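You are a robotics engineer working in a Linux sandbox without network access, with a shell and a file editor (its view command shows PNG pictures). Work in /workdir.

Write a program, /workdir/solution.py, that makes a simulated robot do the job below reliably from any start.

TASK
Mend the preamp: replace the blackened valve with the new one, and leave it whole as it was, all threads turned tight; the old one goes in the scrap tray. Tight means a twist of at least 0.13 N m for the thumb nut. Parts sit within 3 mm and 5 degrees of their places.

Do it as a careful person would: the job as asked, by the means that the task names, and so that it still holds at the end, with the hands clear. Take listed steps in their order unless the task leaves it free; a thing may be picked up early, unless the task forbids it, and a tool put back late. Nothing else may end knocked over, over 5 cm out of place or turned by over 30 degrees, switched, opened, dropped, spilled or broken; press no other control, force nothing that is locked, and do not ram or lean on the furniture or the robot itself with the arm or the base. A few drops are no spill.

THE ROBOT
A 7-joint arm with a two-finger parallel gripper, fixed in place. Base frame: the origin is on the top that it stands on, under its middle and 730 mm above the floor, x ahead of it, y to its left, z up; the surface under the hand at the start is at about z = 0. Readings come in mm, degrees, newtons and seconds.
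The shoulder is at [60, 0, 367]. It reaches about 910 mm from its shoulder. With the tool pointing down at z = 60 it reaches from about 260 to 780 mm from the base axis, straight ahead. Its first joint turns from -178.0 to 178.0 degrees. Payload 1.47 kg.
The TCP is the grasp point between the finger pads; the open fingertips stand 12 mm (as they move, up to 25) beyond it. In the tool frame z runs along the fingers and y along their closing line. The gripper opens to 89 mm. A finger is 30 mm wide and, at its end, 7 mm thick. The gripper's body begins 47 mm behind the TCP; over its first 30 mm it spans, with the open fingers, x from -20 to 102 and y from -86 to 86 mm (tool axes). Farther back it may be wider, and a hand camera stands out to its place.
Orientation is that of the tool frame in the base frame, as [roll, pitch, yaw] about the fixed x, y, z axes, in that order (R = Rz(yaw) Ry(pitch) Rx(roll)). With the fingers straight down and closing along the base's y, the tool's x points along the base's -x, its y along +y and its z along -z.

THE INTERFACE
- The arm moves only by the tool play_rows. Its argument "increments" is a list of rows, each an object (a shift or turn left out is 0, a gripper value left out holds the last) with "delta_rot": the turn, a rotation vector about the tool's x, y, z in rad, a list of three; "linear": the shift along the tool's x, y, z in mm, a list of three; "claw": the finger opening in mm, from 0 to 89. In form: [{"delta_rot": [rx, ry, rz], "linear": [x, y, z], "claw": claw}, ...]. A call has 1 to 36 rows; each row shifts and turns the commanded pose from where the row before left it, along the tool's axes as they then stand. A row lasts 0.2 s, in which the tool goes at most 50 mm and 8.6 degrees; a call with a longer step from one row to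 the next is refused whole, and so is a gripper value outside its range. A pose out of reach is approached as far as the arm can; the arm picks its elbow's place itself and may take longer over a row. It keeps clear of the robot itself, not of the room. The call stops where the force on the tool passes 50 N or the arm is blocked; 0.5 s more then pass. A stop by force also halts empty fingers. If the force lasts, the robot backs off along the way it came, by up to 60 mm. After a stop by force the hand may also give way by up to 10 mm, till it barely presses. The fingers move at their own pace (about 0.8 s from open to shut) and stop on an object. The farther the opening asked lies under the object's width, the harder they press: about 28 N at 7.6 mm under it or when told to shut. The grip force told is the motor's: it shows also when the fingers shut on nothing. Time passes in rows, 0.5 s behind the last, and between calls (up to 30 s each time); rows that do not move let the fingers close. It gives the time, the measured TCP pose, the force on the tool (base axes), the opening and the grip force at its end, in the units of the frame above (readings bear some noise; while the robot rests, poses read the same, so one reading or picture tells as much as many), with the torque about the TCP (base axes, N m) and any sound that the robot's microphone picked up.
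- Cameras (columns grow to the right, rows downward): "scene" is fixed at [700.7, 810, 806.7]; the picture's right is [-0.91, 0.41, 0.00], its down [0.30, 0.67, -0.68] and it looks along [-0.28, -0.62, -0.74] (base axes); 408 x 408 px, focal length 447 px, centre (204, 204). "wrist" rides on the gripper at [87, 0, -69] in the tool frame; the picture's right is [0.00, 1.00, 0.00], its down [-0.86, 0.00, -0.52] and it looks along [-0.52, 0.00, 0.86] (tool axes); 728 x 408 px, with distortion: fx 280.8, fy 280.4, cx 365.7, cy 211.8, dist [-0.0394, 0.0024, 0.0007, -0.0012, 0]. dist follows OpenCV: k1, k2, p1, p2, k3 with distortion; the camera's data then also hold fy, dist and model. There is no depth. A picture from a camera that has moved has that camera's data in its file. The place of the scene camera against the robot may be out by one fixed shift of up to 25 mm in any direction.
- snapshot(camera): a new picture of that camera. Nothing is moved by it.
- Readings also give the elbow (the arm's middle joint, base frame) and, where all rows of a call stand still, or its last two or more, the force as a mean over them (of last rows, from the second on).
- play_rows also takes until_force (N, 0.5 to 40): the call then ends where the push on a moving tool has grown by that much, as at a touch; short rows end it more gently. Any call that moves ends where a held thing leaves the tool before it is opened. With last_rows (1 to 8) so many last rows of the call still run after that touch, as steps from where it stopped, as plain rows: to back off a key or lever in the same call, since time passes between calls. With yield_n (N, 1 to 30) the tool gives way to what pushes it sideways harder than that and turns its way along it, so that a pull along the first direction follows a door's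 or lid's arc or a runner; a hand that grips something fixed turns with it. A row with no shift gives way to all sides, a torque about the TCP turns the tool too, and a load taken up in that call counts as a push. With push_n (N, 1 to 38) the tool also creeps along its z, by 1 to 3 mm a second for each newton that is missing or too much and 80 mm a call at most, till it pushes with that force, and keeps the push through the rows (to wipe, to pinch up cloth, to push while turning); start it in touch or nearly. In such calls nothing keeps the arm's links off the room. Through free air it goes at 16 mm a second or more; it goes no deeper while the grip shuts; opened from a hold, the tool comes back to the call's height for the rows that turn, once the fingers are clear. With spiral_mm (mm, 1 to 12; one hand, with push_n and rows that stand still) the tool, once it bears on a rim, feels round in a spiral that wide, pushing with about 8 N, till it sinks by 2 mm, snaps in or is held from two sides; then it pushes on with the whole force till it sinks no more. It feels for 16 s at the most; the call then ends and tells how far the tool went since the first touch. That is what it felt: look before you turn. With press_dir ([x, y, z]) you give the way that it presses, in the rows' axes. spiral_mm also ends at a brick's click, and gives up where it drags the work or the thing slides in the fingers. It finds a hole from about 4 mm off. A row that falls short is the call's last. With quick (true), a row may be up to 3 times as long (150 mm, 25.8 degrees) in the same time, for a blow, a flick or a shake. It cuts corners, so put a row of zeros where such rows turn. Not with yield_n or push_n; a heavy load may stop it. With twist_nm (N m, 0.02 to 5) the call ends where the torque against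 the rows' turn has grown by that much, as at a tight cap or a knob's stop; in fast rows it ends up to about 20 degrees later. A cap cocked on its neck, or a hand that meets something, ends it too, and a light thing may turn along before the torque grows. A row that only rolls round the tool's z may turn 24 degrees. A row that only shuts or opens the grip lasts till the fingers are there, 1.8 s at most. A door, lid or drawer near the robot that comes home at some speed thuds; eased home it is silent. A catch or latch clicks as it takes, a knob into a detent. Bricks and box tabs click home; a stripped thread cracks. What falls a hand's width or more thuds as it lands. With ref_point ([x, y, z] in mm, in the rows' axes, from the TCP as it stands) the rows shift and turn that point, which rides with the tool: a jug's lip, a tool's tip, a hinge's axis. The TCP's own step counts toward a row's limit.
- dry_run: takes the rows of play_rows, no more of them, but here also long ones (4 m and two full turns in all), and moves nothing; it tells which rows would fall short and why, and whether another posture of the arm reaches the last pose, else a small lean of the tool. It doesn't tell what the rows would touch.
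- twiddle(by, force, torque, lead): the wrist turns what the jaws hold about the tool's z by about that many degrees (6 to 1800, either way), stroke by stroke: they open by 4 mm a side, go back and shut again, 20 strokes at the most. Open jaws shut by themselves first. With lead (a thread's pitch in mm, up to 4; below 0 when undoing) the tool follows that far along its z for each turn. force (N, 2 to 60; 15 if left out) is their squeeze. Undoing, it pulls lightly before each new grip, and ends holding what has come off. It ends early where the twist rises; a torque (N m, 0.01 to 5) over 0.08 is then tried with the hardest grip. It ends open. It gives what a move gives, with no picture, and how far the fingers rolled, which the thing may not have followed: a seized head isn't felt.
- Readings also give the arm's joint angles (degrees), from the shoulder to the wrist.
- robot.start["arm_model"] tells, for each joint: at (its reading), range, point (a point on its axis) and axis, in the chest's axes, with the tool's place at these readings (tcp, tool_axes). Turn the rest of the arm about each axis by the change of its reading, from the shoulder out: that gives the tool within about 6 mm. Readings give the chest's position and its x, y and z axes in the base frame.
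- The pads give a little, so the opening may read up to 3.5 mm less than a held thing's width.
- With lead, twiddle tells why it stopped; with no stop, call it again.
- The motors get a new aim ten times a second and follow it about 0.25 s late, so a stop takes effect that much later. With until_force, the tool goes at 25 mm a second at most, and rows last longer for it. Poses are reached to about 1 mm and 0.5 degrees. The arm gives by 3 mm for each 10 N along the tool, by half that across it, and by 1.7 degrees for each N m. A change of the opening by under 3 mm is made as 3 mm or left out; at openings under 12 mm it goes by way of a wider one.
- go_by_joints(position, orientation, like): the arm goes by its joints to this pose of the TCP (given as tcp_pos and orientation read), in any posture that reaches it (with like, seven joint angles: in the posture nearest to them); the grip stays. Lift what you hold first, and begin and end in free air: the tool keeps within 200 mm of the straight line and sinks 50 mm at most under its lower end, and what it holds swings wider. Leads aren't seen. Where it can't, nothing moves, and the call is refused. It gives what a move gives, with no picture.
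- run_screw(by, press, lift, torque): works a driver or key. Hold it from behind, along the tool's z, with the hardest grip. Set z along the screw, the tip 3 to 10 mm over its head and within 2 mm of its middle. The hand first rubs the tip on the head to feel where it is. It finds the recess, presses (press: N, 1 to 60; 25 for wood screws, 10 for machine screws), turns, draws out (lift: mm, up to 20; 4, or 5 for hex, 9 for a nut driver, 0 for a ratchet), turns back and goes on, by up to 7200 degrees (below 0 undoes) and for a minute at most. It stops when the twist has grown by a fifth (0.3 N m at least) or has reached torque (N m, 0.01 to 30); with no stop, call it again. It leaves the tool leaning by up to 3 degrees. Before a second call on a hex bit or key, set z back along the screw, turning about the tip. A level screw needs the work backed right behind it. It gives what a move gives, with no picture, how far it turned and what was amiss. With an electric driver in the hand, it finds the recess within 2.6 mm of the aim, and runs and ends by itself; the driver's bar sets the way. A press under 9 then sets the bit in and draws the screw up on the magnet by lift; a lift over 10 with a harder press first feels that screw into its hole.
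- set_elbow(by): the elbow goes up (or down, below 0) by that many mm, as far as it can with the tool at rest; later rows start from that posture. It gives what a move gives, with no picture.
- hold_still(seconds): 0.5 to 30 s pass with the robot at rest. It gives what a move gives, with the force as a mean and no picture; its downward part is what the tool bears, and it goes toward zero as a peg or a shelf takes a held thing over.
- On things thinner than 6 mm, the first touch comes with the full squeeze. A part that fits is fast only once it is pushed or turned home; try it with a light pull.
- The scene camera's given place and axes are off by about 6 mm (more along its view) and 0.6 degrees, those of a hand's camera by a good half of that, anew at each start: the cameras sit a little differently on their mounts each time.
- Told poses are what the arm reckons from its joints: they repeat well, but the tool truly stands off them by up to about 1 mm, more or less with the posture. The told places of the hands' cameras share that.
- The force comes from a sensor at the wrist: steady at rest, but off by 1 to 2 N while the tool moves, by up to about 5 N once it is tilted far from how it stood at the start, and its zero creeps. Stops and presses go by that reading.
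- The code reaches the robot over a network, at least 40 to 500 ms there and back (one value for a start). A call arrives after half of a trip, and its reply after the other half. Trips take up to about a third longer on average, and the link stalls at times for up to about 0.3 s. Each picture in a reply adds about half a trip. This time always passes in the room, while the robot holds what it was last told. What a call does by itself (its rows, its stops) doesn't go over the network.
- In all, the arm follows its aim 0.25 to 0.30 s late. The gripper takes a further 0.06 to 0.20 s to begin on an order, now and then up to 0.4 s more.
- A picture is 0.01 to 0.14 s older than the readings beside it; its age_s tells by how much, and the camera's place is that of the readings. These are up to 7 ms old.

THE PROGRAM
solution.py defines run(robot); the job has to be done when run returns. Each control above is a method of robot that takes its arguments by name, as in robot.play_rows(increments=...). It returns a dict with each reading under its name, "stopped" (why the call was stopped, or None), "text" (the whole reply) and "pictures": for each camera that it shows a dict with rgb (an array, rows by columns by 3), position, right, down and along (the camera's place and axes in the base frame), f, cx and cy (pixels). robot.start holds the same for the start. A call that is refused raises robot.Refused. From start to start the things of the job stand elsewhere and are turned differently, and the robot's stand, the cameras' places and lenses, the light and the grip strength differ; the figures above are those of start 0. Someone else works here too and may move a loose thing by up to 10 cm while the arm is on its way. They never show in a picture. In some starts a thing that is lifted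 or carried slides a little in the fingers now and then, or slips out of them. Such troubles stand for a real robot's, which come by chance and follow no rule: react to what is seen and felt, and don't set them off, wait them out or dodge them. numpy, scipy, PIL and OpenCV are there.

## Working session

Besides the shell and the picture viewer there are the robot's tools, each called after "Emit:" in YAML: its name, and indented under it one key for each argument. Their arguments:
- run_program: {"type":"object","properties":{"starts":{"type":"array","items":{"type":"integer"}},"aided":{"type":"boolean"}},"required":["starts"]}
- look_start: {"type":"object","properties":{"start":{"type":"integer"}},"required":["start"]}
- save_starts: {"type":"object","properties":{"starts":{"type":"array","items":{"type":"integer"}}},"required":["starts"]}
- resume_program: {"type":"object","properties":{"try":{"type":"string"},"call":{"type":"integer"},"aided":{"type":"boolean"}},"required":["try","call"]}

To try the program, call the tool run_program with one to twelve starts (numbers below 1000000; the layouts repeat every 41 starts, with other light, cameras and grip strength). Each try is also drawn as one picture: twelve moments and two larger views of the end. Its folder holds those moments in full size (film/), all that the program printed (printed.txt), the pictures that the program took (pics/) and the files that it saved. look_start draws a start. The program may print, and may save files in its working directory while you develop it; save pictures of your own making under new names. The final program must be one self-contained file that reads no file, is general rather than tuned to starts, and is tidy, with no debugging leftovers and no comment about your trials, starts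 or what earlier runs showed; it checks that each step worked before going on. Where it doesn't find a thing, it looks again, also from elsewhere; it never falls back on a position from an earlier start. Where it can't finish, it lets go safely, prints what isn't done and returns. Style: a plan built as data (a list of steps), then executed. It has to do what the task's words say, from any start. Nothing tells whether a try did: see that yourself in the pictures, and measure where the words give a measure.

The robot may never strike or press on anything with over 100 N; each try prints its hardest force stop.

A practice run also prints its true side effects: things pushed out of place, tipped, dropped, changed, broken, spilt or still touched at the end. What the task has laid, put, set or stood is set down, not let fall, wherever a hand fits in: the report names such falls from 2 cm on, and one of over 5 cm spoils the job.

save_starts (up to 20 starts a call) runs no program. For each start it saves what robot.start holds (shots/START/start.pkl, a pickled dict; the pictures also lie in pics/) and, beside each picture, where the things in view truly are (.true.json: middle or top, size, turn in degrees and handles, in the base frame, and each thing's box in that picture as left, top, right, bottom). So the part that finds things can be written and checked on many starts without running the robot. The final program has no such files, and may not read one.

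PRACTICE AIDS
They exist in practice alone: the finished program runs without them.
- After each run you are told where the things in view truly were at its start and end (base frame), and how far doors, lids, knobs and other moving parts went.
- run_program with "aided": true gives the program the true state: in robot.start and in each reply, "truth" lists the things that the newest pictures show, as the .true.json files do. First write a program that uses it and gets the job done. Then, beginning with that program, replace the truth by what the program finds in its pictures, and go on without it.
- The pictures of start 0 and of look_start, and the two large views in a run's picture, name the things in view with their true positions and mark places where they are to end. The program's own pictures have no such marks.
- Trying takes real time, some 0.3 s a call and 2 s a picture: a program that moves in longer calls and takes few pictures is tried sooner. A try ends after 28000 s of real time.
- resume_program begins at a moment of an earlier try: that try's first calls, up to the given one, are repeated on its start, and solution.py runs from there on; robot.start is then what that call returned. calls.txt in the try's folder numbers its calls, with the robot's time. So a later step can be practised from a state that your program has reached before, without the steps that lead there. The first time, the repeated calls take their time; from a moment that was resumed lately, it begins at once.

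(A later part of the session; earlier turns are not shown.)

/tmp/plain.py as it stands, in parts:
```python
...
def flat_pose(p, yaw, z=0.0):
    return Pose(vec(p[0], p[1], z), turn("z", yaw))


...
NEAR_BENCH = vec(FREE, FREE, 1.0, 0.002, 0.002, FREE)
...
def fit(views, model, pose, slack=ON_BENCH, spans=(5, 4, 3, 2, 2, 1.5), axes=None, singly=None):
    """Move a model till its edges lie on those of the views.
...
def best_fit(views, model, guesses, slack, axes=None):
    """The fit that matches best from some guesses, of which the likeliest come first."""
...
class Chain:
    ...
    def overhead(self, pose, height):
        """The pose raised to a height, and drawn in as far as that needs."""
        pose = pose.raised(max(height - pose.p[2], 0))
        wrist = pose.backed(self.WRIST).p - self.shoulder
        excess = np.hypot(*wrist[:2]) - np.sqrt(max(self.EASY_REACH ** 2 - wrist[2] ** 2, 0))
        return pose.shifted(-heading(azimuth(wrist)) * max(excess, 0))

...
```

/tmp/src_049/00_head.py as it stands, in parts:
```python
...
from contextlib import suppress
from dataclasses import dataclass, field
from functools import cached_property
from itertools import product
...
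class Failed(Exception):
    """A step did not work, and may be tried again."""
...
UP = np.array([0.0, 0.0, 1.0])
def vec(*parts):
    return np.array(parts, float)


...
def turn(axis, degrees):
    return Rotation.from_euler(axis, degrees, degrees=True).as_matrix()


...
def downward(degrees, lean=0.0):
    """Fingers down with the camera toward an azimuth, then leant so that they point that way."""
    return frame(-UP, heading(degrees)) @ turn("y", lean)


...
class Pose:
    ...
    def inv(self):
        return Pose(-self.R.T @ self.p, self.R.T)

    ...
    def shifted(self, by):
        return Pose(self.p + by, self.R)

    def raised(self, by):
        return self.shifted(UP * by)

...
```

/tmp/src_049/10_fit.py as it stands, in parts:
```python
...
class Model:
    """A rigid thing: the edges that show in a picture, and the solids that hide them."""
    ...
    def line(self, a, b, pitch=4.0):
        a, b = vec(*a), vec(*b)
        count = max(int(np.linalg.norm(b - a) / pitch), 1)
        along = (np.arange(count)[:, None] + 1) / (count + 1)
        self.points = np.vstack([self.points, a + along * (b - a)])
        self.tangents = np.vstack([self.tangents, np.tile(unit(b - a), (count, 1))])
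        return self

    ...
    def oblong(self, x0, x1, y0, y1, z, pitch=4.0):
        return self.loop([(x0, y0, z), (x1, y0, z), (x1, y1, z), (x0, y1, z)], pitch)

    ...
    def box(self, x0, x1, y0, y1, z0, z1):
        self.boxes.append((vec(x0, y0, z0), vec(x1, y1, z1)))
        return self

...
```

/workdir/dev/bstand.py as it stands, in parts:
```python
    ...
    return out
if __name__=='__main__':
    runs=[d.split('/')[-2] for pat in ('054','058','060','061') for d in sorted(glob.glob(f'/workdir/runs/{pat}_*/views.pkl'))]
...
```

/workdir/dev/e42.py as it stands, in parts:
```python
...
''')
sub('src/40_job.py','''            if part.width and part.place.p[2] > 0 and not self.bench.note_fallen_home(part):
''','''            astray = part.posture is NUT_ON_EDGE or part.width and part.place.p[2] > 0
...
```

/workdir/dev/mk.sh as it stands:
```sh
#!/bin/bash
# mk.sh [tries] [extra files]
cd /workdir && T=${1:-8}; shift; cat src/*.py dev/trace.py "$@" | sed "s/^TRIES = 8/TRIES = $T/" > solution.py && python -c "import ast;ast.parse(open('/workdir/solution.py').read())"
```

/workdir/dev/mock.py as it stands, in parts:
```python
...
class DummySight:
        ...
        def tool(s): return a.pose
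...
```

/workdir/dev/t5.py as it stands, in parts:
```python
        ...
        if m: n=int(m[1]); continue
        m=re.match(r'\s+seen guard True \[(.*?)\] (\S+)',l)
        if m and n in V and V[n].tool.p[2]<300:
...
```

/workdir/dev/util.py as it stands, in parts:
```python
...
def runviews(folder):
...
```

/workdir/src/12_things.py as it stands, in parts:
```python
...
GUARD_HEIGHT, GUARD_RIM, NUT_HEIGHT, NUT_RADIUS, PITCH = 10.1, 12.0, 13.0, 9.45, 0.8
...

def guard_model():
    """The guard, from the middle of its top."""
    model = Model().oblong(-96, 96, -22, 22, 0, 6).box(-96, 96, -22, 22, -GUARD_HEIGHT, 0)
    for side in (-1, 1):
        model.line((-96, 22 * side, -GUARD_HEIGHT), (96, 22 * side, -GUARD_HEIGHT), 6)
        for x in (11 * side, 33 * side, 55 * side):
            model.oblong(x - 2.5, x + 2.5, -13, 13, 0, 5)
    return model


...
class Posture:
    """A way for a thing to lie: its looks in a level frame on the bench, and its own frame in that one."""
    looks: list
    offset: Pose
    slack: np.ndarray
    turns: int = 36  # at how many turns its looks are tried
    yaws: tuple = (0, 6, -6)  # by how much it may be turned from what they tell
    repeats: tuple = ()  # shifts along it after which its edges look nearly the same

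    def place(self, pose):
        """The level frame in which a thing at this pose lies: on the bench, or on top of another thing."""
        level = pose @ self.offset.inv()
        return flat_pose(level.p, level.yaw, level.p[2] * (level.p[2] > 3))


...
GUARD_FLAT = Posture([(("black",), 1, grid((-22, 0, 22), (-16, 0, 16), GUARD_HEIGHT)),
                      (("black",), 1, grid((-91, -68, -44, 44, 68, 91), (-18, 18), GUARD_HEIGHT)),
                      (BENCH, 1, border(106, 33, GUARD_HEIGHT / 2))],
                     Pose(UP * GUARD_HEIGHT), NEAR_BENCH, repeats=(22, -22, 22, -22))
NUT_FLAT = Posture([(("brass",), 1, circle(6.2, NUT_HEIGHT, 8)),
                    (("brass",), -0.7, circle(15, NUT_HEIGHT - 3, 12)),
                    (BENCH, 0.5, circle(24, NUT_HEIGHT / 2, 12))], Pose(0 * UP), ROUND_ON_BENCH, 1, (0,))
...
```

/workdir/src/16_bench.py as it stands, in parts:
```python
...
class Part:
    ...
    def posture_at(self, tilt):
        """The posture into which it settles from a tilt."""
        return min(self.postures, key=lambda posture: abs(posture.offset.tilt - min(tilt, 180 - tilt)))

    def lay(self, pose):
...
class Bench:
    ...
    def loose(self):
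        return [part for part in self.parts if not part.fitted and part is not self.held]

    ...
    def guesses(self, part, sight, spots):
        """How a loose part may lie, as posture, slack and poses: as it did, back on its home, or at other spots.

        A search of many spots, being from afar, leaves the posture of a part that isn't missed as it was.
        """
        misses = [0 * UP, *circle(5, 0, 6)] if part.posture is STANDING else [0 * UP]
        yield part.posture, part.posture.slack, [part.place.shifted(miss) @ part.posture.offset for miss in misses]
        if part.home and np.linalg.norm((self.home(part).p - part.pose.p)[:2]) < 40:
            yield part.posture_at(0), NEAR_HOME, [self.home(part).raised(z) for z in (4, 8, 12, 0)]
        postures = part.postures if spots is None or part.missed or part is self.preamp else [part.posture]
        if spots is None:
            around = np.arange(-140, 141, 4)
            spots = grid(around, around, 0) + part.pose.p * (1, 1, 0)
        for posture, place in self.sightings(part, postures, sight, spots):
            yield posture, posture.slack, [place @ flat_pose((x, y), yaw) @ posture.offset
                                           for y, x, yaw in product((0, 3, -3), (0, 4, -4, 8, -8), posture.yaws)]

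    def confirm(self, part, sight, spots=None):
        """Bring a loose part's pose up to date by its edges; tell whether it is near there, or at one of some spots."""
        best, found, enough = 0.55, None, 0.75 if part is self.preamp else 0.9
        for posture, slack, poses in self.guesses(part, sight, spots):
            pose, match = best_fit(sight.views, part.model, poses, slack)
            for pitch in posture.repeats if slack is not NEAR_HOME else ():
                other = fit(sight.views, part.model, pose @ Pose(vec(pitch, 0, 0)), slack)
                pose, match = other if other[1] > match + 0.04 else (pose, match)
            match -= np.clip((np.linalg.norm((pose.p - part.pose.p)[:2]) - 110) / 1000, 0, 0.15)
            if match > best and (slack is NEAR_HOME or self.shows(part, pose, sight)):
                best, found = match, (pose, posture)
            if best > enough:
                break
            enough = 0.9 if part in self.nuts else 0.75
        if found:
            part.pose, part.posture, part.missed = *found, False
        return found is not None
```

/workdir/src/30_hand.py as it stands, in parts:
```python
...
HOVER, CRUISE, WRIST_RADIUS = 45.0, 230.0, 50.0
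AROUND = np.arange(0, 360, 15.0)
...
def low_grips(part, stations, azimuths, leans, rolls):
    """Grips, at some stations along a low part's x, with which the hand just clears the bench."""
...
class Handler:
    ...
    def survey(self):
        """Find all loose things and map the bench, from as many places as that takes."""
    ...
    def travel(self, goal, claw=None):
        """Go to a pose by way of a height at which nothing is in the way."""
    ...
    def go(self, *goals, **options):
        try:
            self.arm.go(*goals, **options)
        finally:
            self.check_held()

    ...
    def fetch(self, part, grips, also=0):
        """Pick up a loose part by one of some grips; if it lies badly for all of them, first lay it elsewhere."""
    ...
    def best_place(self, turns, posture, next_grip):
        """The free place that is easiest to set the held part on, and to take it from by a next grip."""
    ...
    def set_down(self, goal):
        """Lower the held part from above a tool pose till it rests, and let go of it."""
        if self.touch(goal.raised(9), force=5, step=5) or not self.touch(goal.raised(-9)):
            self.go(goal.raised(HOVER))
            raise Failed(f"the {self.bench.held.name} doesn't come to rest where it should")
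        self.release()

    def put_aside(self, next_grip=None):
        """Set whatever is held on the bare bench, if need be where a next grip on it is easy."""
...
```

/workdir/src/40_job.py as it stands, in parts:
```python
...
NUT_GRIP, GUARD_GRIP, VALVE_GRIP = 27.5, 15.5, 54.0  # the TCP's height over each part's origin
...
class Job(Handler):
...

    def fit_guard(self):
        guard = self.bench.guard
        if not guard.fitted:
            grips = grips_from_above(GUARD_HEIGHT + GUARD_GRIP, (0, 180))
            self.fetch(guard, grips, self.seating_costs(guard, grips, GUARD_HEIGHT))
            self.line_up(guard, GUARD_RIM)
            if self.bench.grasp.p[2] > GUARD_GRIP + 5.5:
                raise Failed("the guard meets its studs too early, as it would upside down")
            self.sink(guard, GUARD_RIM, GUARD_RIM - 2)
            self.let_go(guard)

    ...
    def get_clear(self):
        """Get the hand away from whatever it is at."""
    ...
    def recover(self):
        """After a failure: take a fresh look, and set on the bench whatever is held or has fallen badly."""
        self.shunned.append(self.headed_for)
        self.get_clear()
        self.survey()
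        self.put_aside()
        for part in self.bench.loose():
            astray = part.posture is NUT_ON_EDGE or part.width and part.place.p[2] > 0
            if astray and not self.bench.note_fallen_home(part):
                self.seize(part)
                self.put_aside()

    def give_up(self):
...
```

View /workdir/pics/mont.png

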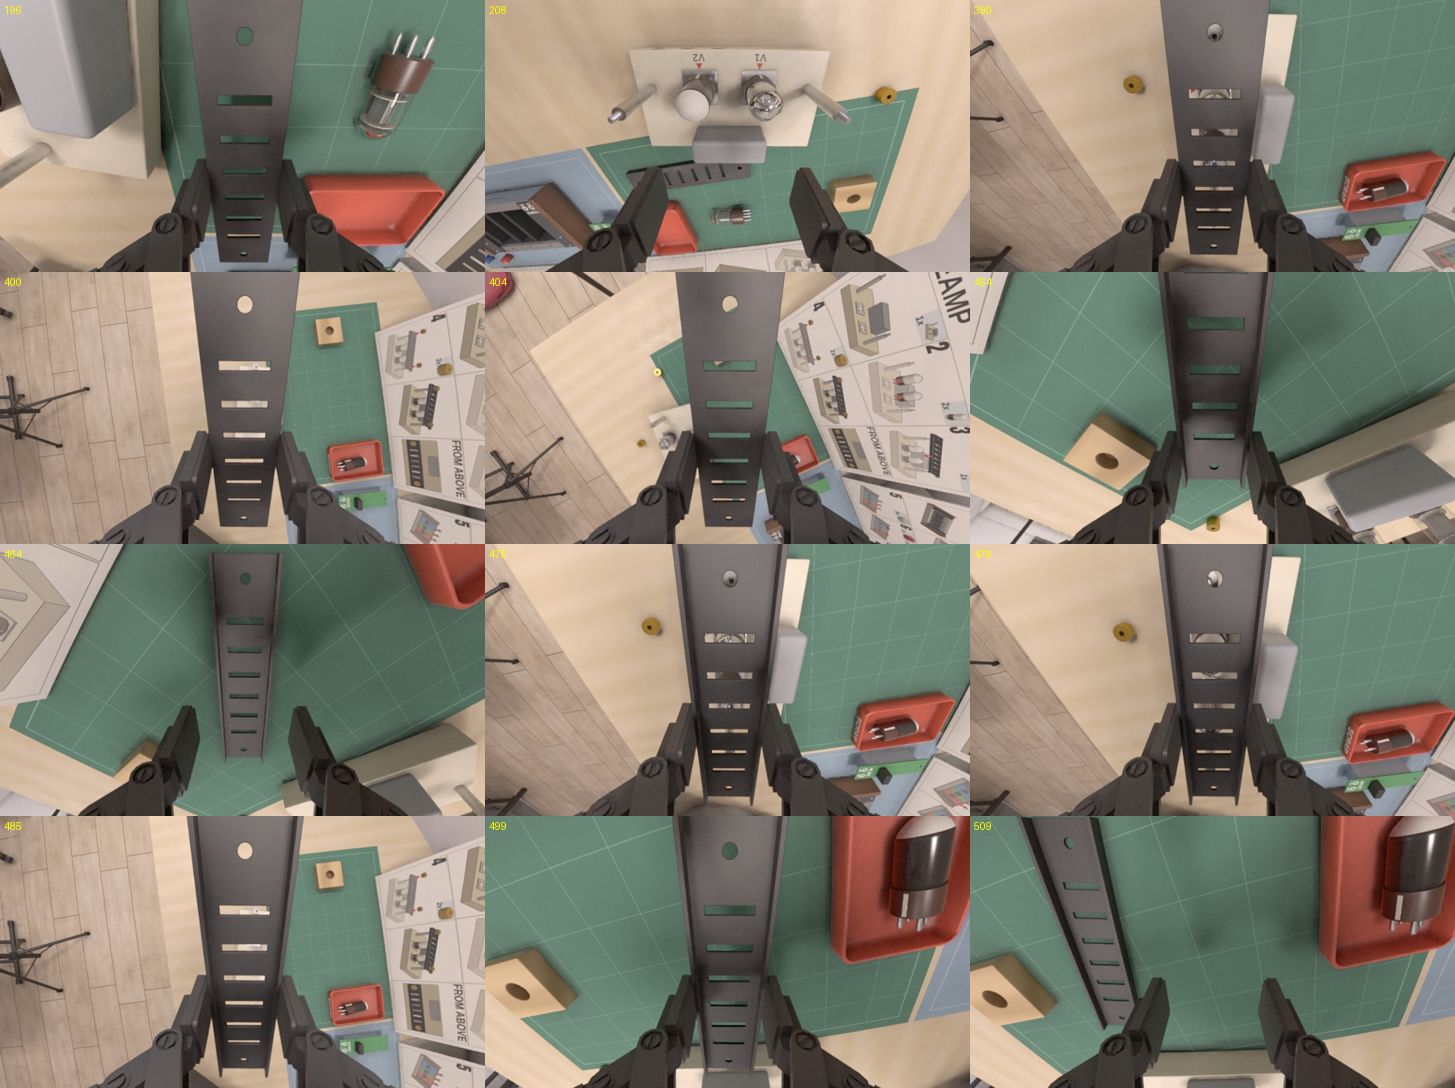

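```bash
cd /workdir && sed -n 30,134p src/00_head.py; grep -n "class Model" -A118 src/10_fit.py
```

```text
def unit(v):
    return v / np.maximum(np.linalg.norm(v, axis=-1, keepdims=True), 1e-9)


def turn(axis, degrees):
    return Rotation.from_euler(axis, degrees, degrees=True).as_matrix()


def turn_by(rotvec):
    return Rotation.from_rotvec(rotvec).as_matrix()


def turn_between(a, b):
    """The rotation vector, in a's axes, that takes the frame a to the frame b."""
    return Rotation.from_matrix(a.T @ b).as_rotvec()


def heading(degrees):
    return vec(np.cos(np.radians(degrees)), np.sin(np.radians(degrees)), 0)


def azimuth(v):
    return float(np.degrees(np.arctan2(v[1], v[0])))


def wrap(degrees):
    return (degrees + 180) % 360 - 180


def frame(z, x):
    """The frame with this z axis whose x axis lies nearest to x."""
    z = unit(z)
    x = unit(x - z * (x @ z))
    return np.column_stack([x, np.cross(z, x), z])


def downward(degrees, lean=0.0):
    """Fingers down with the camera toward an azimuth, then leant so that they point that way."""
    return frame(-UP, heading(degrees)) @ turn("y", lean)


@dataclass
class Pose:
    p: np.ndarray
    R: np.ndarray = field(default_factory=lambda: np.eye(3))

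    def __matmul__(self, other):
        return Pose(self.p + self.R @ other.p, self.R @ other.R)

    def __call__(self, points):
        return np.asarray(points, float) @ self.R.T + self.p

    def inv(self):
        return Pose(-self.R.T @ self.p, self.R.T)

    def local(self, points):
        return (np.asarray(points, float) - self.p) @ self.R

    def shifted(self, by):
        return Pose(self.p + by, self.R)

    def raised(self, by):
        return self.shifted(UP * by)

    def backed(self, by):
        return self.shifted(-self.R[:, 2] * by)

    def nudged(self, step):
        """Moved by a shift and a rotation vector in its own axes."""
        return self @ Pose(step[:3], turn_by(step[3:]))

    def way_to(self, other):
        """The step that nudges it to another pose."""
        return np.r_[self.local(other.p), turn_between(self.R, other.R)]

    @property
    def yaw(self):
        return azimuth(self.R[:, 0])

    @property
    def tilt(self):
        return float(np.degrees(np.arccos(np.clip(self.R[2, 2], -1, 1))))


def flat_pose(p, yaw, z=0.0):
    return Pose(vec(p[0], p[1], z), turn("z", yaw))


def grid(xs, ys, z):
    x, y = np.meshgrid(xs, ys, indexing="ij")
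    return np.column_stack([x.ravel(), y.ravel(), np.full(x.size, float(z))])


def circle(radius, z, count):
    return np.array([heading(angle) * radius + UP * z for angle in np.arange(count) * 360 / count])


def border(half_x, half_y, z):
    """Points round an oblong."""
    along = vec(-0.75, -0.25, 0.25, 0.75)
    return np.vstack([grid(half_x * along, (-half_y, half_y), z), grid((-half_x, half_x), half_y * along, z)])


8:class Model:
9-    """A rigid thing: the edges that show in a picture, and the solids that hide them."""
10-
11-    def __init__(self):
12-        self.points, self.tangents = np.zeros((0, 3)), np.zeros((0, 3))
13-        self.sides, self.boxes, self.drums = [], [], []
14-
15-    def line(self, a, b, pitch=4.0):
16-        a, b = vec(*a), vec(*b)
17-        count = max(int(np.linalg.norm(b - a) / pitch), 1)
18-        along = (np.arange(count)[:, None] + 1) / (count + 1)
19-        self.points = np.vstack([self.points, a + along * (b - a)])
20-        self.tangents = np.vstack([self.tangents, np.tile(unit(b - a), (count, 1))])
21-        return self
22-
23-    def loop(self, corners, pitch=4.0):
24-        for a, b in zip(corners, corners[1:] + corners[:1]):
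25-            self.line(a, b, pitch)
26-        return self
27-
28-    def oblong(self, x0, x1, y0, y1, z, pitch=4.0):
29-        return self.loop([(x0, y0, z), (x1, y0, z), (x1, y1, z), (x0, y1, z)], pitch)
30-
31-    def ring(self, x, y, z, radius, count=24):
32-        angle = (np.arange(count) + 0.5) * 2 * np.pi / count
33-        cos, sin, zero = np.cos(angle), np.sin(angle), np.zeros(count)
34-        self.points = np.vstack([self.points, np.c_[cos, sin, zero] * radius + (x, y, z)])
35-        self.tangents = np.vstack([self.tangents, np.c_[-sin, cos, zero]])
36-        return self
37-
38-    def box(self, x0, x1, y0, y1, z0, z1):
39-        self.boxes.append((vec(x0, y0, z0), vec(x1, y1, z1)))
40-        return self
41-
42-    def drum(self, x, y, z0, z1, radius):
43-        self.drums.append((x, y, z0, z1, radius))
44-        return self
45-
46-    def outline(self, x, y, z0, z1, radius, count):
47-        """The two sides of an upright cylinder, wherever it is seen from."""
48-        self.sides.append((x, y, z0, z1, radius, count))
49-        return self
50-
51-    def add(self, other, shift):
52-        """Take in another model, shifted."""
53-        x, y, z = shift
54-        self.points = np.vstack([self.points, other.points + shift])
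55-        self.tangents = np.vstack([self.tangents, other.tangents])
56-        self.boxes += [(low + shift, high + shift) for low, high in other.boxes]
57-        for mine, theirs in ((self.drums, other.drums), (self.sides, other.sides)):
58-            mine += [(a + x, b + y, z0 + z, z1 + z, *rest) for a, b, z0, z1, *rest in theirs]
59-        return self
60-
61-    def edges(self, eye):
62-        """The edge points and their tangents as seen from a place in the model's frame."""
63-        points, tangents = [self.points], [self.tangents]
64-        for x, y, z0, z1, radius, count in self.sides:
65-            to_eye = eye[:2] - (x, y)
66-            distance = np.linalg.norm(to_eye)
67-            if distance < 1.5 * radius:
68-                continue
69-            heights = np.linspace(z0, z1, count + 2)[1:-1]
70-            for sign in (-1, 1):
71-                angle = np.arctan2(to_eye[1], to_eye[0]) + sign * np.arccos(radius / distance)
72-                foot = vec(x + radius * np.cos(angle), y + radius * np.sin(angle), 0)
73-                points.append(foot + heights[:, None] * UP)
74-                tangents.append(np.tile(UP, (count, 1)))
75-        return np.vstack(points), np.vstack(tangents)
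76-
77-    def hides(self, eye, points, grow=-0.3):
78-        """Which of the points lie behind the model's solids, all in the model's frame."""
79-        ray = points - eye
80-        ray[np.abs(ray) < 1e-9] = 1e-9
81-        end = 1 - 0.5 / np.linalg.norm(ray, axis=1)
82-        hidden = np.zeros(len(points), bool)
83-        for low, high in self.boxes:
84-            a, b = (low - grow - eye) / ray, (high + grow - eye) / ray
85-            enter, leave = np.minimum(a, b).max(1), np.maximum(a, b).min(1)
86-            hidden |= np.maximum(enter, 0) < np.minimum(leave, end)
87-        flat = (ray[:, :2] ** 2).sum(1)
88-        for x, y, z0, z1, radius in self.drums:
89-            off = eye[:2] - (x, y)
90-            middle = -(ray[:, :2] @ off) / flat
91-            half = np.sqrt(np.maximum(middle ** 2 - (off @ off - (radius + grow) ** 2) / flat, 0))
92-            a, b = (z0 - grow - eye[2]) / ray[:, 2], (z1 + grow - eye[2]) / ray[:, 2]
93-            enter = np.maximum(middle - half, np.minimum(a, b))
94-            leave = np.minimum(middle + half, np.maximum(a, b))
95-            hidden |= np.maximum(enter, 0) < np.minimum(leave, end)
96-        return hidden
97-
98-    def distance(self, points):
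99-        """How far each point, in the model's frame, lies from the nearest solid."""
100-        gaps = [np.linalg.norm(np.maximum(np.maximum(low - points, points - high), 0), axis=-1)
101-                for low, high in self.boxes]
102-        for x, y, z0, z1, radius in self.drums:
103-            across = np.hypot(points[..., 0] - x, points[..., 1] - y) - radius
104-            along = np.maximum(z0 - points[..., 2], points[..., 2] - z1)
105-            gaps.append(np.hypot(np.maximum(across, 0), np.maximum(along, 0)))
106-        return np.min(gaps, 0)
107-
108-    def skin(self, pitch):
109-        """Points over the solids, to feel for obstacles with."""
110-        def spread(low, high):
111-            return np.linspace(low, high, int(np.ceil((high - low) / pitch)) + 1)
112-
113-        points = []
114-        for low, high in self.boxes:
115-            lattice = np.array(list(product(*map(spread, low, high))))
116-            points.append(lattice[((lattice == low) | (lattice == high)).any(1)])
117-        for x, y, z0, z1, radius in self.drums:
118-            points += [circle(radius, z, max(int(2 * np.pi * radius / pitch), 8)) + (x, y, 0) for z in spread(z0, z1)]
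119-        return np.vstack(points)
120-
121-    @cached_property
122-    def rims(self):
123-        """Points along the upper edges of the solids."""
124-        outline = Model()
125-        for low, high in self.boxes:
126-            outline.oblong(low[0], high[0], low[1], high[1], high[2], 10)
```

```bash
cd /workdir && cat dev/util.py | head -60; grep -n "def edge_rows" -A36 src/10_fit.py; grep -n "GUARD_FLAT" src/*.py
```

```text
import glob,json,pickle,sys,os,numpy as np,cv2
from PIL import Image
def source(): return ''.join(open(f).read() for f in sorted(glob.glob('/workdir/src/*.py')))
exec(compile(source(),'/workdir/solution.py','exec'),globals())
CAMT=Pose(vec(87.6,0.0,-69.4),np.column_stack([vec(0,1,0),vec(-0.857,0,-0.515),vec(-0.515,0,0.857)]))
def load(png,mount,gap=89,camt=None):
    pic=json.load(open(png.replace('.png','.json'))); pic['rgb']=np.array(Image.open(png).convert('RGB'))
    v=View(pic,mount)
    if 'wrist' in png: v.tool=v.told@(camt or CAMT).inv(); v.blinds=[(hand_model(gap),v.tool)]
    return v
def overlay(v,items,sc=3,crop=None,others=()):
    im=cv2.resize(np.clip(v.rgb*1.25,0,255).astype(np.uint8),None,fx=sc,fy=sc,interpolation=cv2.INTER_CUBIC)
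    al=[]
    for m,pose in items:
        eye=pose.local(v.camera.p); P,T=m.edges(eye); W=pose(P)
        k=v.shows(W,owner=m)&~m.hides(eye,P)
        for o,w in others: k&=~o.hides(w.local(v.camera.p),w.local(W),1.0)
        uv=(v.project(W[k])+0.5)*sc-0.5; al.append(uv)
        for u in uv: cv2.circle(im,(int(round(u[0]*16)),int(round(u[1]*16))),16,(0,255,255),-1,cv2.LINE_AA,4)
    if crop=='auto':
        al=np.vstack(al)
        if len(al):
            lo=np.maximum(al.min(0)-30,0).astype(int); hi=(al.max(0)+30).astype(int); im=im[lo[1]:hi[1],lo[0]:hi[0]]
    elif crop: im=im[crop[1]*sc:crop[3]*sc,crop[0]*sc:crop[2]*sc]
    return im
def tile(ims,cols,out='/workdir/dev/t.png',size=None):
    if size: ims=[cv2.resize(i,None,fx=min(size[0]/i.shape[1],size[1]/i.shape[0]),fy=min(size[0]/i.shape[1],size[1]/i.shape[0]),interpolation=cv2.INTER_AREA) for i in ims]
    w=max(i.shape[1] for i in ims);h=max(i.shape[0] for i in ims); rows=-(-len(ims)//cols)
    O=np.zeros((h*rows,w*cols,3),np.uint8)
    for k,i in enumerate(ims): O[k//cols*h:k//cols*h+i.shape[0],k%cols*w:k%cols*w+i.shape[1]]=i
    Image.fromarray(O).save(out)
np.set_printoptions(precision=2,suppress=True,linewidth=170)
def collected(folder):
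    log,truth,cp,cR,az=pickle.load(open(folder+'/log.pkl','rb')); files=sorted(glob.glob(folder+'/pics/*wrist.png'))[1:]
    cam=Pose(cp,cR); mount=np.zeros(6); out={}
    for (tag,pic,gap,*_),f in zip(log,files):
        pic=dict(pic,rgb=np.array(Image.open(f).convert('RGB'))); v=View(pic,mount); v.tool=v.told@cam.inv(); v.blinds=[(hand_model(gap),v.tool)]; v.gap=gap
        out.setdefault(tag,[]).append(v)
    T={}
    for t in truth: T[t['name'] if not(t['name']=='valve' and t['centre'][2]<30) else 'spare']=flat_pose(t['centre'],t['yaw'])
    T['preamp']=flat_pose(T['valve guard'].p,T['valve guard'].yaw)
    return out,T,mount
def dimfit(build,D0,groups,free,spans=(6,5,4,3,2,2,1.5,1.5),prior=2):
    "groups: list of [views, pose, slack6]"
    D=dict(D0); n=len(free); x=np.r_[[D[k] for k in free],np.zeros(6*len(groups))]; x0=x.copy()
    sl=np.r_[np.full(n,prior),np.concatenate([g[2] for g in groups])]
    def setx(x):
        D.update(zip(free,x[:n])); return build(type('D',(),D)),[g[1].nudged(x[n+6*i:n+6*i+6]) for i,g in enumerate(groups)]
    for span in spans:
        m,ps=setx(x); obs=[]
        for gi,g in enumerate(groups):
            for v in g[0]:
                A=ps[gi]; eye=A.local(v.camera.p); P,T=m.edges(eye); k=np.where(v.shows(A(P),span+2)&~m.hides(eye,P))[0]
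                uv=v.project(A(P[k])); t=unit(v.project(A(P[k]+.01*T[k]))-uv); nn=t[:,::-1]*(1,-1); off,st=find_edges(v,uv,nn,span)
                obs.append((gi,v,k,uv+nn*off[:,None],nn,np.sqrt(np.clip((st-.15)/.6,0,1))))
        def res(x):
            m,ps=setx(x); r=[]
            for gi,v,k,q,nn,w in obs:
                A=ps[gi]; P,T=m.edges(A.local(v.camera.p)); r.append(w*((v.project(A(P[np.minimum(k,len(P)-1)]))-q)*nn).sum(1)/(0.3*span))
            return np.concatenate(r+[(x-x0)/sl])
268:def edge_rows(view, model, pose, span):
269-    """A model's visible edge points: their offsets in pixels, weights and derivatives.
270-
271-    The derivatives are by the model's pose and by the camera's mount, each in its own axes.
272-    """
273-    camera = view.camera
274-    eye = pose.local(camera.p)
275-    points, tangents = model.edges(eye)
276-    world = pose(points)
277-    keep = view.shows(world, margin=span + 2, owner=model) & ~model.hides(eye, points)
278-    points, tangents, seen = points[keep], tangents[keep], camera.local(world[keep])
279-    if not len(points):
280-        return np.zeros(0), np.zeros(0), np.zeros((0, 12))
281-    to_camera = camera.R.T @ pose.R
282-    uv = view.pixels(seen)
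283-    slopes = np.stack([view.pixels(seen + 0.01 * axis) - uv for axis in np.eye(3)], -1) / 0.01
284-    along = unit(np.einsum("nij,nj->ni", slopes, tangents @ to_camera.T))
285-    normals = along[:, ::-1] * (1, -1)
286-    offset, strength = find_edges(view, uv, normals, span)
287-    by_camera = np.einsum("ni,nij->nj", normals, slopes)
288-    by_model = by_camera @ to_camera
289-    rows = np.hstack([by_model, np.cross(points, by_model), -by_camera, -np.cross(seen, by_camera)])
290-    return offset, np.clip((strength - 0.15) / 0.6, 0, 1), rows
291-
292-
293-FREE = 1e4
294-ON_BENCH = vec(FREE, FREE, 1e-3, 1e-5, 1e-5, FREE)
295-NEAR_BENCH = vec(FREE, FREE, 1.0, 0.002, 0.002, FREE)
296-ROUND_ON_BENCH = vec(FREE, FREE, 0.3, 1e-5, 1e-5, 1e-5)
297-ROLLED_OVER = vec(0.5, 5, 5, 0.2, 0.01, 1e-4)
298-AT_HOME = vec(0.4, 0.4, 5, 1e-5, 1e-5, 1e-5)
299-NEAR_HOME = vec(4, 4, 5, 0.01, 0.04, 0.04)
300-IN_JAWS = vec(3, 0.7, 2, 0.003, 0.001, 0.008)
301-OFF_BENCH = vec(FREE, FREE, FREE, 0.01, 0.01, FREE)
302-MOUNT_SLACK = vec(4, 4, 8, 0.008, 0.008, 0.008)
303-POSE_SLACK = vec(0.25, 0.25, 0.25, 0.0006, 0.0006, 0.0006)
304-
src/12_things.py:202:GUARD_FLAT = Posture([(("black",), 1, grid((-22, 0, 22), (-16, 0, 16), GUARD_HEIGHT)),
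src/16_bench.py:45:        self.guard = Part("guard", guard_model(), [GUARD_FLAT], 44, Pose(UP * GUARD_TOP), True)
src/16_bench.py:77:        if part.posture in (GUARD_FLAT, NUT_FLAT):
src/30_hand.py:303:        elif part.posture is GUARD_FLAT:
```

```bash
cd /workdir && python3 - <<'E'
import sys; sys.path.insert(0,'dev'); from sub import sub
sub('src/12_things.py','''def guard_model():
    """The guard, from the middle of its top."""
    model = Model().oblong(-96, 96, -22, 22, 0, 6).box(-96, 96, -22, 22, -GUARD_HEIGHT, 0)
    for side in (-1, 1):
        model.line((-96, 22 * side, -GUARD_HEIGHT), (96, 22 * side, -GUARD_HEIGHT), 6)
        for x in (11 * side, 33 * side, 55 * side):
            model.oblong(x - 2.5, x + 2.5, -13, 13, 0, 5)
    return model
''','''def guard_model(plate=0.0):
    """The guard, from the middle of its top; its plate lies lower than that when its flanges point up."""
    model = Model().box(-96, 96, -22, 22, -GUARD_HEIGHT, plate)
    for side in (-1, 1):
        model.line((96 * side, -22, plate), (96 * side, 22, plate), 6)
        for z in (0, -GUARD_HEIGHT):
            model.line((-96, 22 * side, z), (96, 22 * side, z), 6)
        for x in (11 * side, 33 * side, 55 * side):
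            model.oblong(x - 2.5, x + 2.5, -13, 13, plate, 5)
    return model
''')
E
grep -n "def replay\|def views_of\|views.pkl" dev/*.py | head; sed -n 126,134p src/10_fit.py; tail -22 dev/trace.py | cut -c1-260
```

```text
dev/bstand.py:23:    runs=[d.split('/')[-2] for pat in ('054','058','060','061') for d in sorted(glob.glob(f'/workdir/runs/{pat}_*/views.pkl'))]
dev/mock.py:8:        if os.path.exists(f+'/views.pkl') and int(f.split('/')[-1][:3])>=34 and open(f+'/trace.txt').read(40).startswith('== find') and os.path.getsize(f+'/views.pkl')>9000: F[int(f.split('start')[1])%41]=f.split('/')[-1]
dev/mock.py:12:    R=pickle.load(open('/workdir/runs/'+folder+'/views.pkl','rb'))
dev/q1.py:4:    R=pickle.load(open(f'/workdir/runs/{f}/views.pkl','rb'))
dev/q25.py:4:for f in sorted(glob.glob('/workdir/runs/04[5-9]*/views.pkl')+glob.glob('/workdir/runs/05*/views.pkl')):
dev/q25.py:6:    for l in open(f.replace('views.pkl','trace.txt')):
dev/t2.py:5:    try: R=pickle.load(open(d+'/views.pkl','rb'))
dev/trace.py:79:    finally: _pk.dump(_VIEWS,open('views.pkl','wb'))
dev/util.py:68:    R=pickle.load(open(folder+'/views.pkl','rb')); files=sorted(glob.glob(folder+'/pics/*wrist.png')); files=files[1:]; out={}
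            outline.oblong(low[0], high[0], low[1], high[1], high[2], 10)
        for x, y, _, z, radius in self.drums:
            outline.ring(x, y, z, radius, 8)
        return outline.points

    @cached_property
    def middle(self):
        skin = self.skin(20)
        return (skin.min(0) + skin.max(0)) / 2
    _quiet[0]=1; r=_best0(views,model,gs,*a,**k); _say(f'best({_quiet[0]-1})',model,gs[0],r); _quiet[0]=0; return r
_search0=Sight.search
def _search(s,*a,**k):
    r=_search0(s,*a,**k); L('   search',[(round(x[0],2),np.round(x[1].p[:2]).astype(int).tolist()) for x in r]); return r
Sight.search=_search
_sound0=soundness
def soundness(v,p):
    r=_sound0(v,p); L('   sound',r); return r
_stripe0=stripe_angle
def stripe_angle(v,p):
    r=_stripe0(v,p); L('   stripe',r,None if r is None else wrap(r+p.yaw),[(t['yaw']) for t in _TRUTH if t['name']=='valve']); return r
_carry0=carry_out
def carry_out(job,name,*a):
    L('==',name,round(_tm.process_time())); return _carry0(job,name,*a)
_F0=Failed.__init__
def _F(s,m): _F0(s,m); L('   FAILED',m)
Failed.__init__=_F
_run0=run
def run(robot):
    try: _run0(_Robot(robot))
    finally: _pk.dump(_VIEWS,open('views.pkl','wb'))
_wrap(Job,'height_over_home',lambda s,r,*a:L('   height',float(r)))
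```

```bash
cd /workdir && sed -n 64,90p dev/util.py | cut -c1-260
```

```text
        x=x+d
    print('res',np.median(np.abs(res(x)[:N]))*.3*span,{k:round(float(D[k]),2) for k in free})
    return setx(x)
def runviews(folder):
    R=pickle.load(open(folder+'/views.pkl','rb')); files=sorted(glob.glob(folder+'/pics/*wrist.png')); files=files[1:]; out={}
    models={'guard':guard_model(),'nut':nut_model(),'valve':valve_model(46,12)}
    for r,f in zip(R,files):
        pic=json.load(open(f.replace('.png','.json'))); pic['rgb']=np.array(Image.open(f).convert('RGB'))
        v=View(pic,r['mount']); v.told=Pose(*r['told']); v.tool=Pose(*r['tool']); v.blinds=[(hand_model(r['gap']),v.tool)]; v.r=r; v.file=f
        v.parts={k:(p[1] and Pose(*p[1])) for k,p in r['parts'].items()}; v.held=None
        if r['held']:
            v.held=models[r['held'].split()[-1]]; v.grasp=Pose(*r['grasp']); v.blinds.append((v.held,v.tool@v.grasp))
        out[r['n']]=v
    return out
def rebuild(folder,n=None):
    "a Job as it stood at look n, with the ground of the last survey before it"
    V=runviews('/workdir/runs/'+folder); ns=sorted(V); n=max(k for k in ns if n is None or k<=n); v=V[n]
    st=pickle.load(open('/workdir/shots/0/start.pkl','rb'))
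    class R: start=st
    J=Job(R()); b=J.bench; S=[k for k in ns if V[k].tool.p[2]>320 and k<=n]; S=[k for k in S if k>S[-1]-12]
    b.old.home=b.new.home=Pose(vec(30,0,36))
    def setparts(v):
        b.parts=[p for p in b.parts if p.name in v.r['parts']]
        for p in b.parts:
            fitted,pose=v.r['parts'][p.name]; p.fitted=fitted; p.pose=pose and Pose(*pose)
        b.set_fitted(b.guard,b.guard.fitted)
        for p in b.parts:
```

```bash
cd /workdir && cat > dev/q40.py <<'E'
import sys; sys.path.insert(0,'dev')
from util import *
from multiprocessing import Pool
M=[guard_model(),guard_model(-7.7)]
def one(d):
    try: V=runviews(d)
    except Exception as e: return []
    t=open(d+'/trace.txt').read().split('\n'); ns=[]; last=None
    for l in t:
        if l.endswith(' look'): last=int(l.split()[0][1:])
        if l.startswith('   seen guard True'): ns.append((last,[float(x) for x in l.replace('[',' ').replace(']',' ').split()[3:7]]))
    out=[]
    for n,(x,y,z,yaw) in ns:
        if n not in V or z>20: continue
        v=V[n]; p=flat_pose((x,y),yaw,10.1)
        if np.linalg.norm(v.tool.p-p.p)>260: continue
        G=[p@flat_pose((a,b),0) for a in (0,4,-4,8,-8) for b in (0,3,-3)]
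        r=[best_fit([v],m,G,NEAR_BENCH) for m in M]
        out.append((d.split('/')[-1],n,round(np.linalg.norm(v.tool.p-p.p)),round(r[0][1],2),round(r[1][1],2),round(r[0][0].p[2],1),round(r[1][0].p[2],1)))
    return out
if __name__=='__main__':
    D=[os.path.dirname(f) for f in sorted(glob.glob('/workdir/runs/0[4-6]*/views.pkl'))]
    R=[x for o in Pool(8).map(one,D) for x in o]
    R.sort(key=lambda r:r[3]-r[4]); print(len(R))
    for r in R[:16]: print(*r)
    a=np.array([r[3:5] for r in R]); print(np.percentile(a,[5,25,50,75,95],axis=0))
E
nproc; timeout 560 python3 dev/q40.py
```

```text
2
```

```bash
cd /workdir && pkill -f q40.py; sed -i "s/R=\[x for o in Pool(8).map(one,D) for x in o\]/D=D[::-1]; D=[d for d in D if '063' in d]+D[5::4]; R=[x for o in Pool(2).map(one,D) for x in o]/; s/for a in (0,4,-4,8,-8) for b in (0,3,-3)/for a in (0,4,-4,8,-8) for b in (0,)/" dev/q40.py && time OMP_NUM_THREADS=1 OPENBLAS_NUM_THREADS=1 timeout 560 python3 dev/q40.py
```

```text
43
052_start156 391 60 0.3 0.33 9.8 9.5
063_start176 678 64 0.17 0.2 10.8 10.0
063_start175 322 60 0.22 0.23 9.3 9.9
063_start176 702 204 0.17 0.18 9.6 10.2
052_start152 376 60 0.22 0.22 9.5 10.6
063_start176 698 91 0.17 0.16 10.7 10.4
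063_start176 706 60 0.21 0.19 8.9 9.7
063_start176 441 61 0.22 0.14 10.2 10.7
062_start286 362 60 0.97 0.74 10.4 10.2
049_start137 301 60 0.93 0.67 10.7 11.4
054_start170 309 60 0.95 0.67 10.7 10.4
048_start129 437 60 0.96 0.68 10.5 10.1
047_start121 383 60 0.96 0.67 10.6 10.7
048_start133 317 61 0.94 0.64 10.6 11.3
044_start70 348 61 0.96 0.65 10.4 10.4
041_start37 310 61 0.95 0.64 10.3 11.2
[[0.17 0.18]
 [0.94 0.52]
 [0.96 0.57]
 [0.97 0.65]
 [0.99 0.67]]
real	0m25.525s
user	0m38.481s
sys	0m6.955s
```

```bash
cd /workdir && sed -i "s#files=sorted(glob.glob(folder+'/pics/\*wrist.png')); files=files\[1:\]; out={}#files=sorted(glob.glob(folder+'/pics/*wrist.png'),key=lambda f:int(os.path.basename(f).split('_')[0])); files=files[1:]; out={}#" dev/util.py && sed -i "s/D=\[d for d in D if '063' in d\]+D\[5::4\]; //" dev/q40.py && time OMP_NUM_THREADS=1 OPENBLAS_NUM_THREADS=1 timeout 560 python3 dev/q40.py
```

```text
144
063_start176 678 64 0.57 0.79 10.2 9.9
063_start176 698 91 0.66 0.88 9.9 9.8
063_start176 706 60 0.62 0.79 9.8 9.6
063_start176 702 204 0.84 0.97 5.9 9.3
048_start128 322 206 0.99 0.94 10.4 15.2
054_start167 303 205 1.0 0.89 10.5 13.4
048_start134 320 204 0.97 0.86 10.3 14.4
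051_start150 468 206 0.97 0.83 10.4 14.1
054_start167 299 88 0.98 0.79 10.5 10.2
053_start160 408 205 0.99 0.79 10.4 13.4
048_start134 370 78 0.91 0.71 11.1 11.3
041_start40 370 61 0.93 0.72 10.3 9.7
062_start286 362 60 0.97 0.74 10.4 10.2
045_start107 309 80 0.8 0.57 10.1 10.6
045_start106 317 61 0.99 0.75 10.4 10.2
044_start60 350 61 0.95 0.71 10.3 10.0
[[0.9  0.51]
 [0.95 0.56]
 [0.96 0.61]
 [0.98 0.65]
 [0.99 0.79]]
real	1m15.546s
user	1m56.030s
sys	0m22.239s
```

```bash
cd /workdir && grep -n "def guard_model" src/12_things.py && python3 - <<'E'
import sys; sys.path.insert(0,'dev'); from sub import sub
sub('src/00_head.py','from dataclasses import dataclass, field\n','from dataclasses import dataclass, field, replace\n')
sub('src/12_things.py','''    repeats: tuple = ()  # shifts along it after which its edges look nearly the same
''','''    repeats: tuple = ()  # shifts along it after which its edges look nearly the same
    model: Model = None  # its edges, if they aren't its usual ones
''','''                     Pose(UP * GUARD_HEIGHT), NEAR_BENCH, repeats=(22, -22, 22, -22))
''','''                     Pose(UP * GUARD_HEIGHT), NEAR_BENCH, repeats=(22, -22, 22, -22))
GUARD_ON_BACK = replace(GUARD_FLAT, model=guard_model(2.4 - GUARD_HEIGHT))
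''')
sub('src/16_bench.py','''        return min(self.postures, key=lambda posture: abs(posture.offset.tilt - min(tilt, 180 - tilt)))
''','''        return min(self.postures, key=lambda posture: (abs(posture.offset.tilt - min(tilt, 180 - tilt)),
                                                       posture is not self.posture))
''','guard_model(), [GUARD_FLAT], 44,','guard_model(), [GUARD_FLAT, GUARD_ON_BACK], 44,',
'''        """How a loose part may lie, as posture, slack and poses: as it did, back on its home, or at other spots.
''','''        """How a loose part may lie, as posture, slack and poses: where it did, back on its home, or at other spots.
''','''        yield part.posture, part.posture.slack, [part.place.shifted(miss) @ part.posture.offset for miss in misses]
''','''        for posture in part.postures if part is self.guard else [part.posture]:
            yield posture, posture.slack, [part.place.shifted(miss) @ posture.offset for miss in misses]
''','''            pose, match = best_fit(sight.views, part.model, poses, slack)
''','''            model = posture.model or part.model
            pose, match = best_fit(sight.views, model, poses, slack)
''','other = fit(sight.views, part.model, pose @','other = fit(sight.views, model, pose @')
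sub('src/30_hand.py','        elif part.posture is GUARD_FLAT:\n','        elif part is self.bench.guard:\n')
sub('src/40_job.py','''            if self.bench.grasp.p[2] > GUARD_GRIP + 5.5:
                raise Failed("the guard meets its studs too early, as it would upside down")
''','','''    def fit_guard(self):
        guard = self.bench.guard
        if not guard.fitted:
''','''    def turn_guard_over(self):
        """Hang the guard from one end and lay it on its other face, with the bench swinging it round in the jaws."""
        bench, guard = self.bench, self.bench.guard
        self.fetch(guard, [grip for station, angle in ((84, 180), (-84, 0))
                           for grip in low_grips(guard, (station,), (angle,), (62, 56), (0,))])
        pinch = Pose(vec(-12, 0, 17))
        arc = [Pose(turn("y", -angle) @ vec(180, 0, 0) * (1.15, 1, 1) + (-123, 0, 6), downward(0, -min(angle, 55)))
               @ pinch.inv() for angle in range(90, -1, -15)]
        hanging, lying = bench.grasp, arc[-1].inv() @ GUARD_FLAT.offset
        try:
            bench.grasp = lying
            place = self.best_place([downward(angle) for angle in AROUND], GUARD_FLAT, arc[0]) @ arc[-1].inv()
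        finally:
            bench.grasp = hanging
        self.go(self.chain.overhead(self.arm.aim, CRUISE))
        self.travel(self.chain.overhead(place @ arc[0], CRUISE))
        self.go(*(place @ pose for pose in arc[:-1]), (place @ arc[-1]).raised(15), step=8)
        bench.grasp, guard.posture = lying, GUARD_FLAT
        self.set_down(place @ arc[-1])

    def fit_guard(self):
        guard = self.bench.guard
        if guard.posture is GUARD_ON_BACK:
            self.turn_guard_over()
        if not guard.fitted:
''','''        """After a failure: take a fresh look, and set on the bench whatever is held or has fallen badly."""
        self.shunned.append(self.headed_for)
        self.get_clear()
        self.survey()
''','''        """After a failure: take a fresh look, and set on the bench whatever is held or has fallen badly.

        What is held may sit loosely, so it is set down before the hand goes high, unless something has moved.
        """
        self.shunned.append(self.headed_for)
        self.get_clear()
        if not any(part.missed for part in self.bench.loose()):
            with suppress(Failed):
                self.put_aside()
        self.survey()
''')
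E
grep -n "def confirm" -A20 src/16_bench.py; grep -n "def hand_model" -A22 src/1*.py
```

```text
18:def guard_model(plate=0.0):
160:    def confirm(self, part, sight, spots=None):
161-        """Bring a loose part's pose up to date by its edges; tell whether it is near there, or at one of some spots."""
162-        best, found, enough = 0.55, None, 0.75 if part is self.preamp else 0.9
163-        for posture, slack, poses in self.guesses(part, sight, spots):
164-            model = posture.model or part.model
165-            pose, match = best_fit(sight.views, model, poses, slack)
166-            for pitch in posture.repeats if slack is not NEAR_HOME else ():
167-                other = fit(sight.views, model, pose @ Pose(vec(pitch, 0, 0)), slack)
168-                pose, match = other if other[1] > match + 0.04 else (pose, match)
169-            match -= np.clip((np.linalg.norm((pose.p - part.pose.p)[:2]) - 110) / 1000, 0, 0.15)
170-            if match > best and (slack is NEAR_HOME or self.shows(part, pose, sight)):
171-                best, found = match, (pose, posture)
172-            if best > enough:
173-                break
174-            enough = 0.9 if part in self.nuts else 0.75
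175-        if found:
176-            part.pose, part.posture, part.missed = *found, False
177-        return found is not None
178-
179-
src/10_fit.py:137:def hand_model(gap):
src/10_fit.py-138-    """The fingers and the gripper's body as they stand in the hand camera's way, in the tool frame."""
src/10_fit.py-139-    tip, half = finger_tip(gap), gap / 2
src/10_fit.py-140-    model = Model().box(-38, 38, -55, 55, -160, -68)
src/10_fit.py-141-    for inner, outer, width, z0, z1 in ((0, 7, 15, tip - 20, tip), (0, 15, 15, tip - 46, tip - 19),
src/10_fit.py-142-                                        (4, 38, 18, tip - 72, tip - 46), (10, 70, 18, -100, tip - 62)):
src/10_fit.py-143-        model.box(-width, width, half + inner, half + outer, z0, z1)
src/10_fit.py-144-        model.box(-width, width, -half - outer, -half - inner, z0, z1)
src/10_fit.py-145-    return model
src/10_fit.py-146-
src/10_fit.py-147-
src/10_fit.py-148-def hand_bulk(gap):
src/10_fit.py-149-    """The room that the fingers take up, and that of the gripper with its camera and the wrist."""
src/10_fit.py-150-    tip, half = finger_tip(gap), gap / 2
src/10_fit.py-151-    fingers = Model()
src/10_fit.py-152-    body = (Model().box(-38, 38, -62, 62, -160, -68).box(78, 132, -20, 20, -110, -62)
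src/10_fit.py-153-            .box(38, 110, -20, 20, -160, -100).box(-60, -33, -25, 25, -135, -98).drum(0, 0, -320, -160, 60)
src/10_fit.py-154-            .box(-22, 22, -half - 52, half + 52, -85, tip - 46))
src/10_fit.py-155-    for side in (-1, 1):
src/10_fit.py-156-        fingers.box(-15, 15, *sorted(side * (half + vec(0, 7))), tip - 20, tip)
src/10_fit.py-157-        fingers.box(-15, 15, *sorted(side * (half + vec(0, 15))), tip - 46, tip - 19)
src/10_fit.py-158-    return fingers, body
src/10_fit.py-159-
```

```bash
cd /workdir && python3 - <<'E'
import sys; sys.path.insert(0,'dev'); from sub import sub
sub('src/16_bench.py','enough = 0.9 if part in self.nuts else 0.75','enough = 0.9 if part in self.nuts or posture is GUARD_FLAT else 0.75')
E
cat > dev/flipg.py <<'E'


# ---- development: turn the guard onto its back once it is off, then put it back and screw on one nut
_plan0=make_plan
def make_plan(job):
    p=_plan0(job); return p[:6]+[('flip',job.turn_guard_over)]+p[10:11]
E
dev/mk.sh 5 dev/flipg.py && awk 'length>120' src/*.py | wc -l
```

```text
0
```

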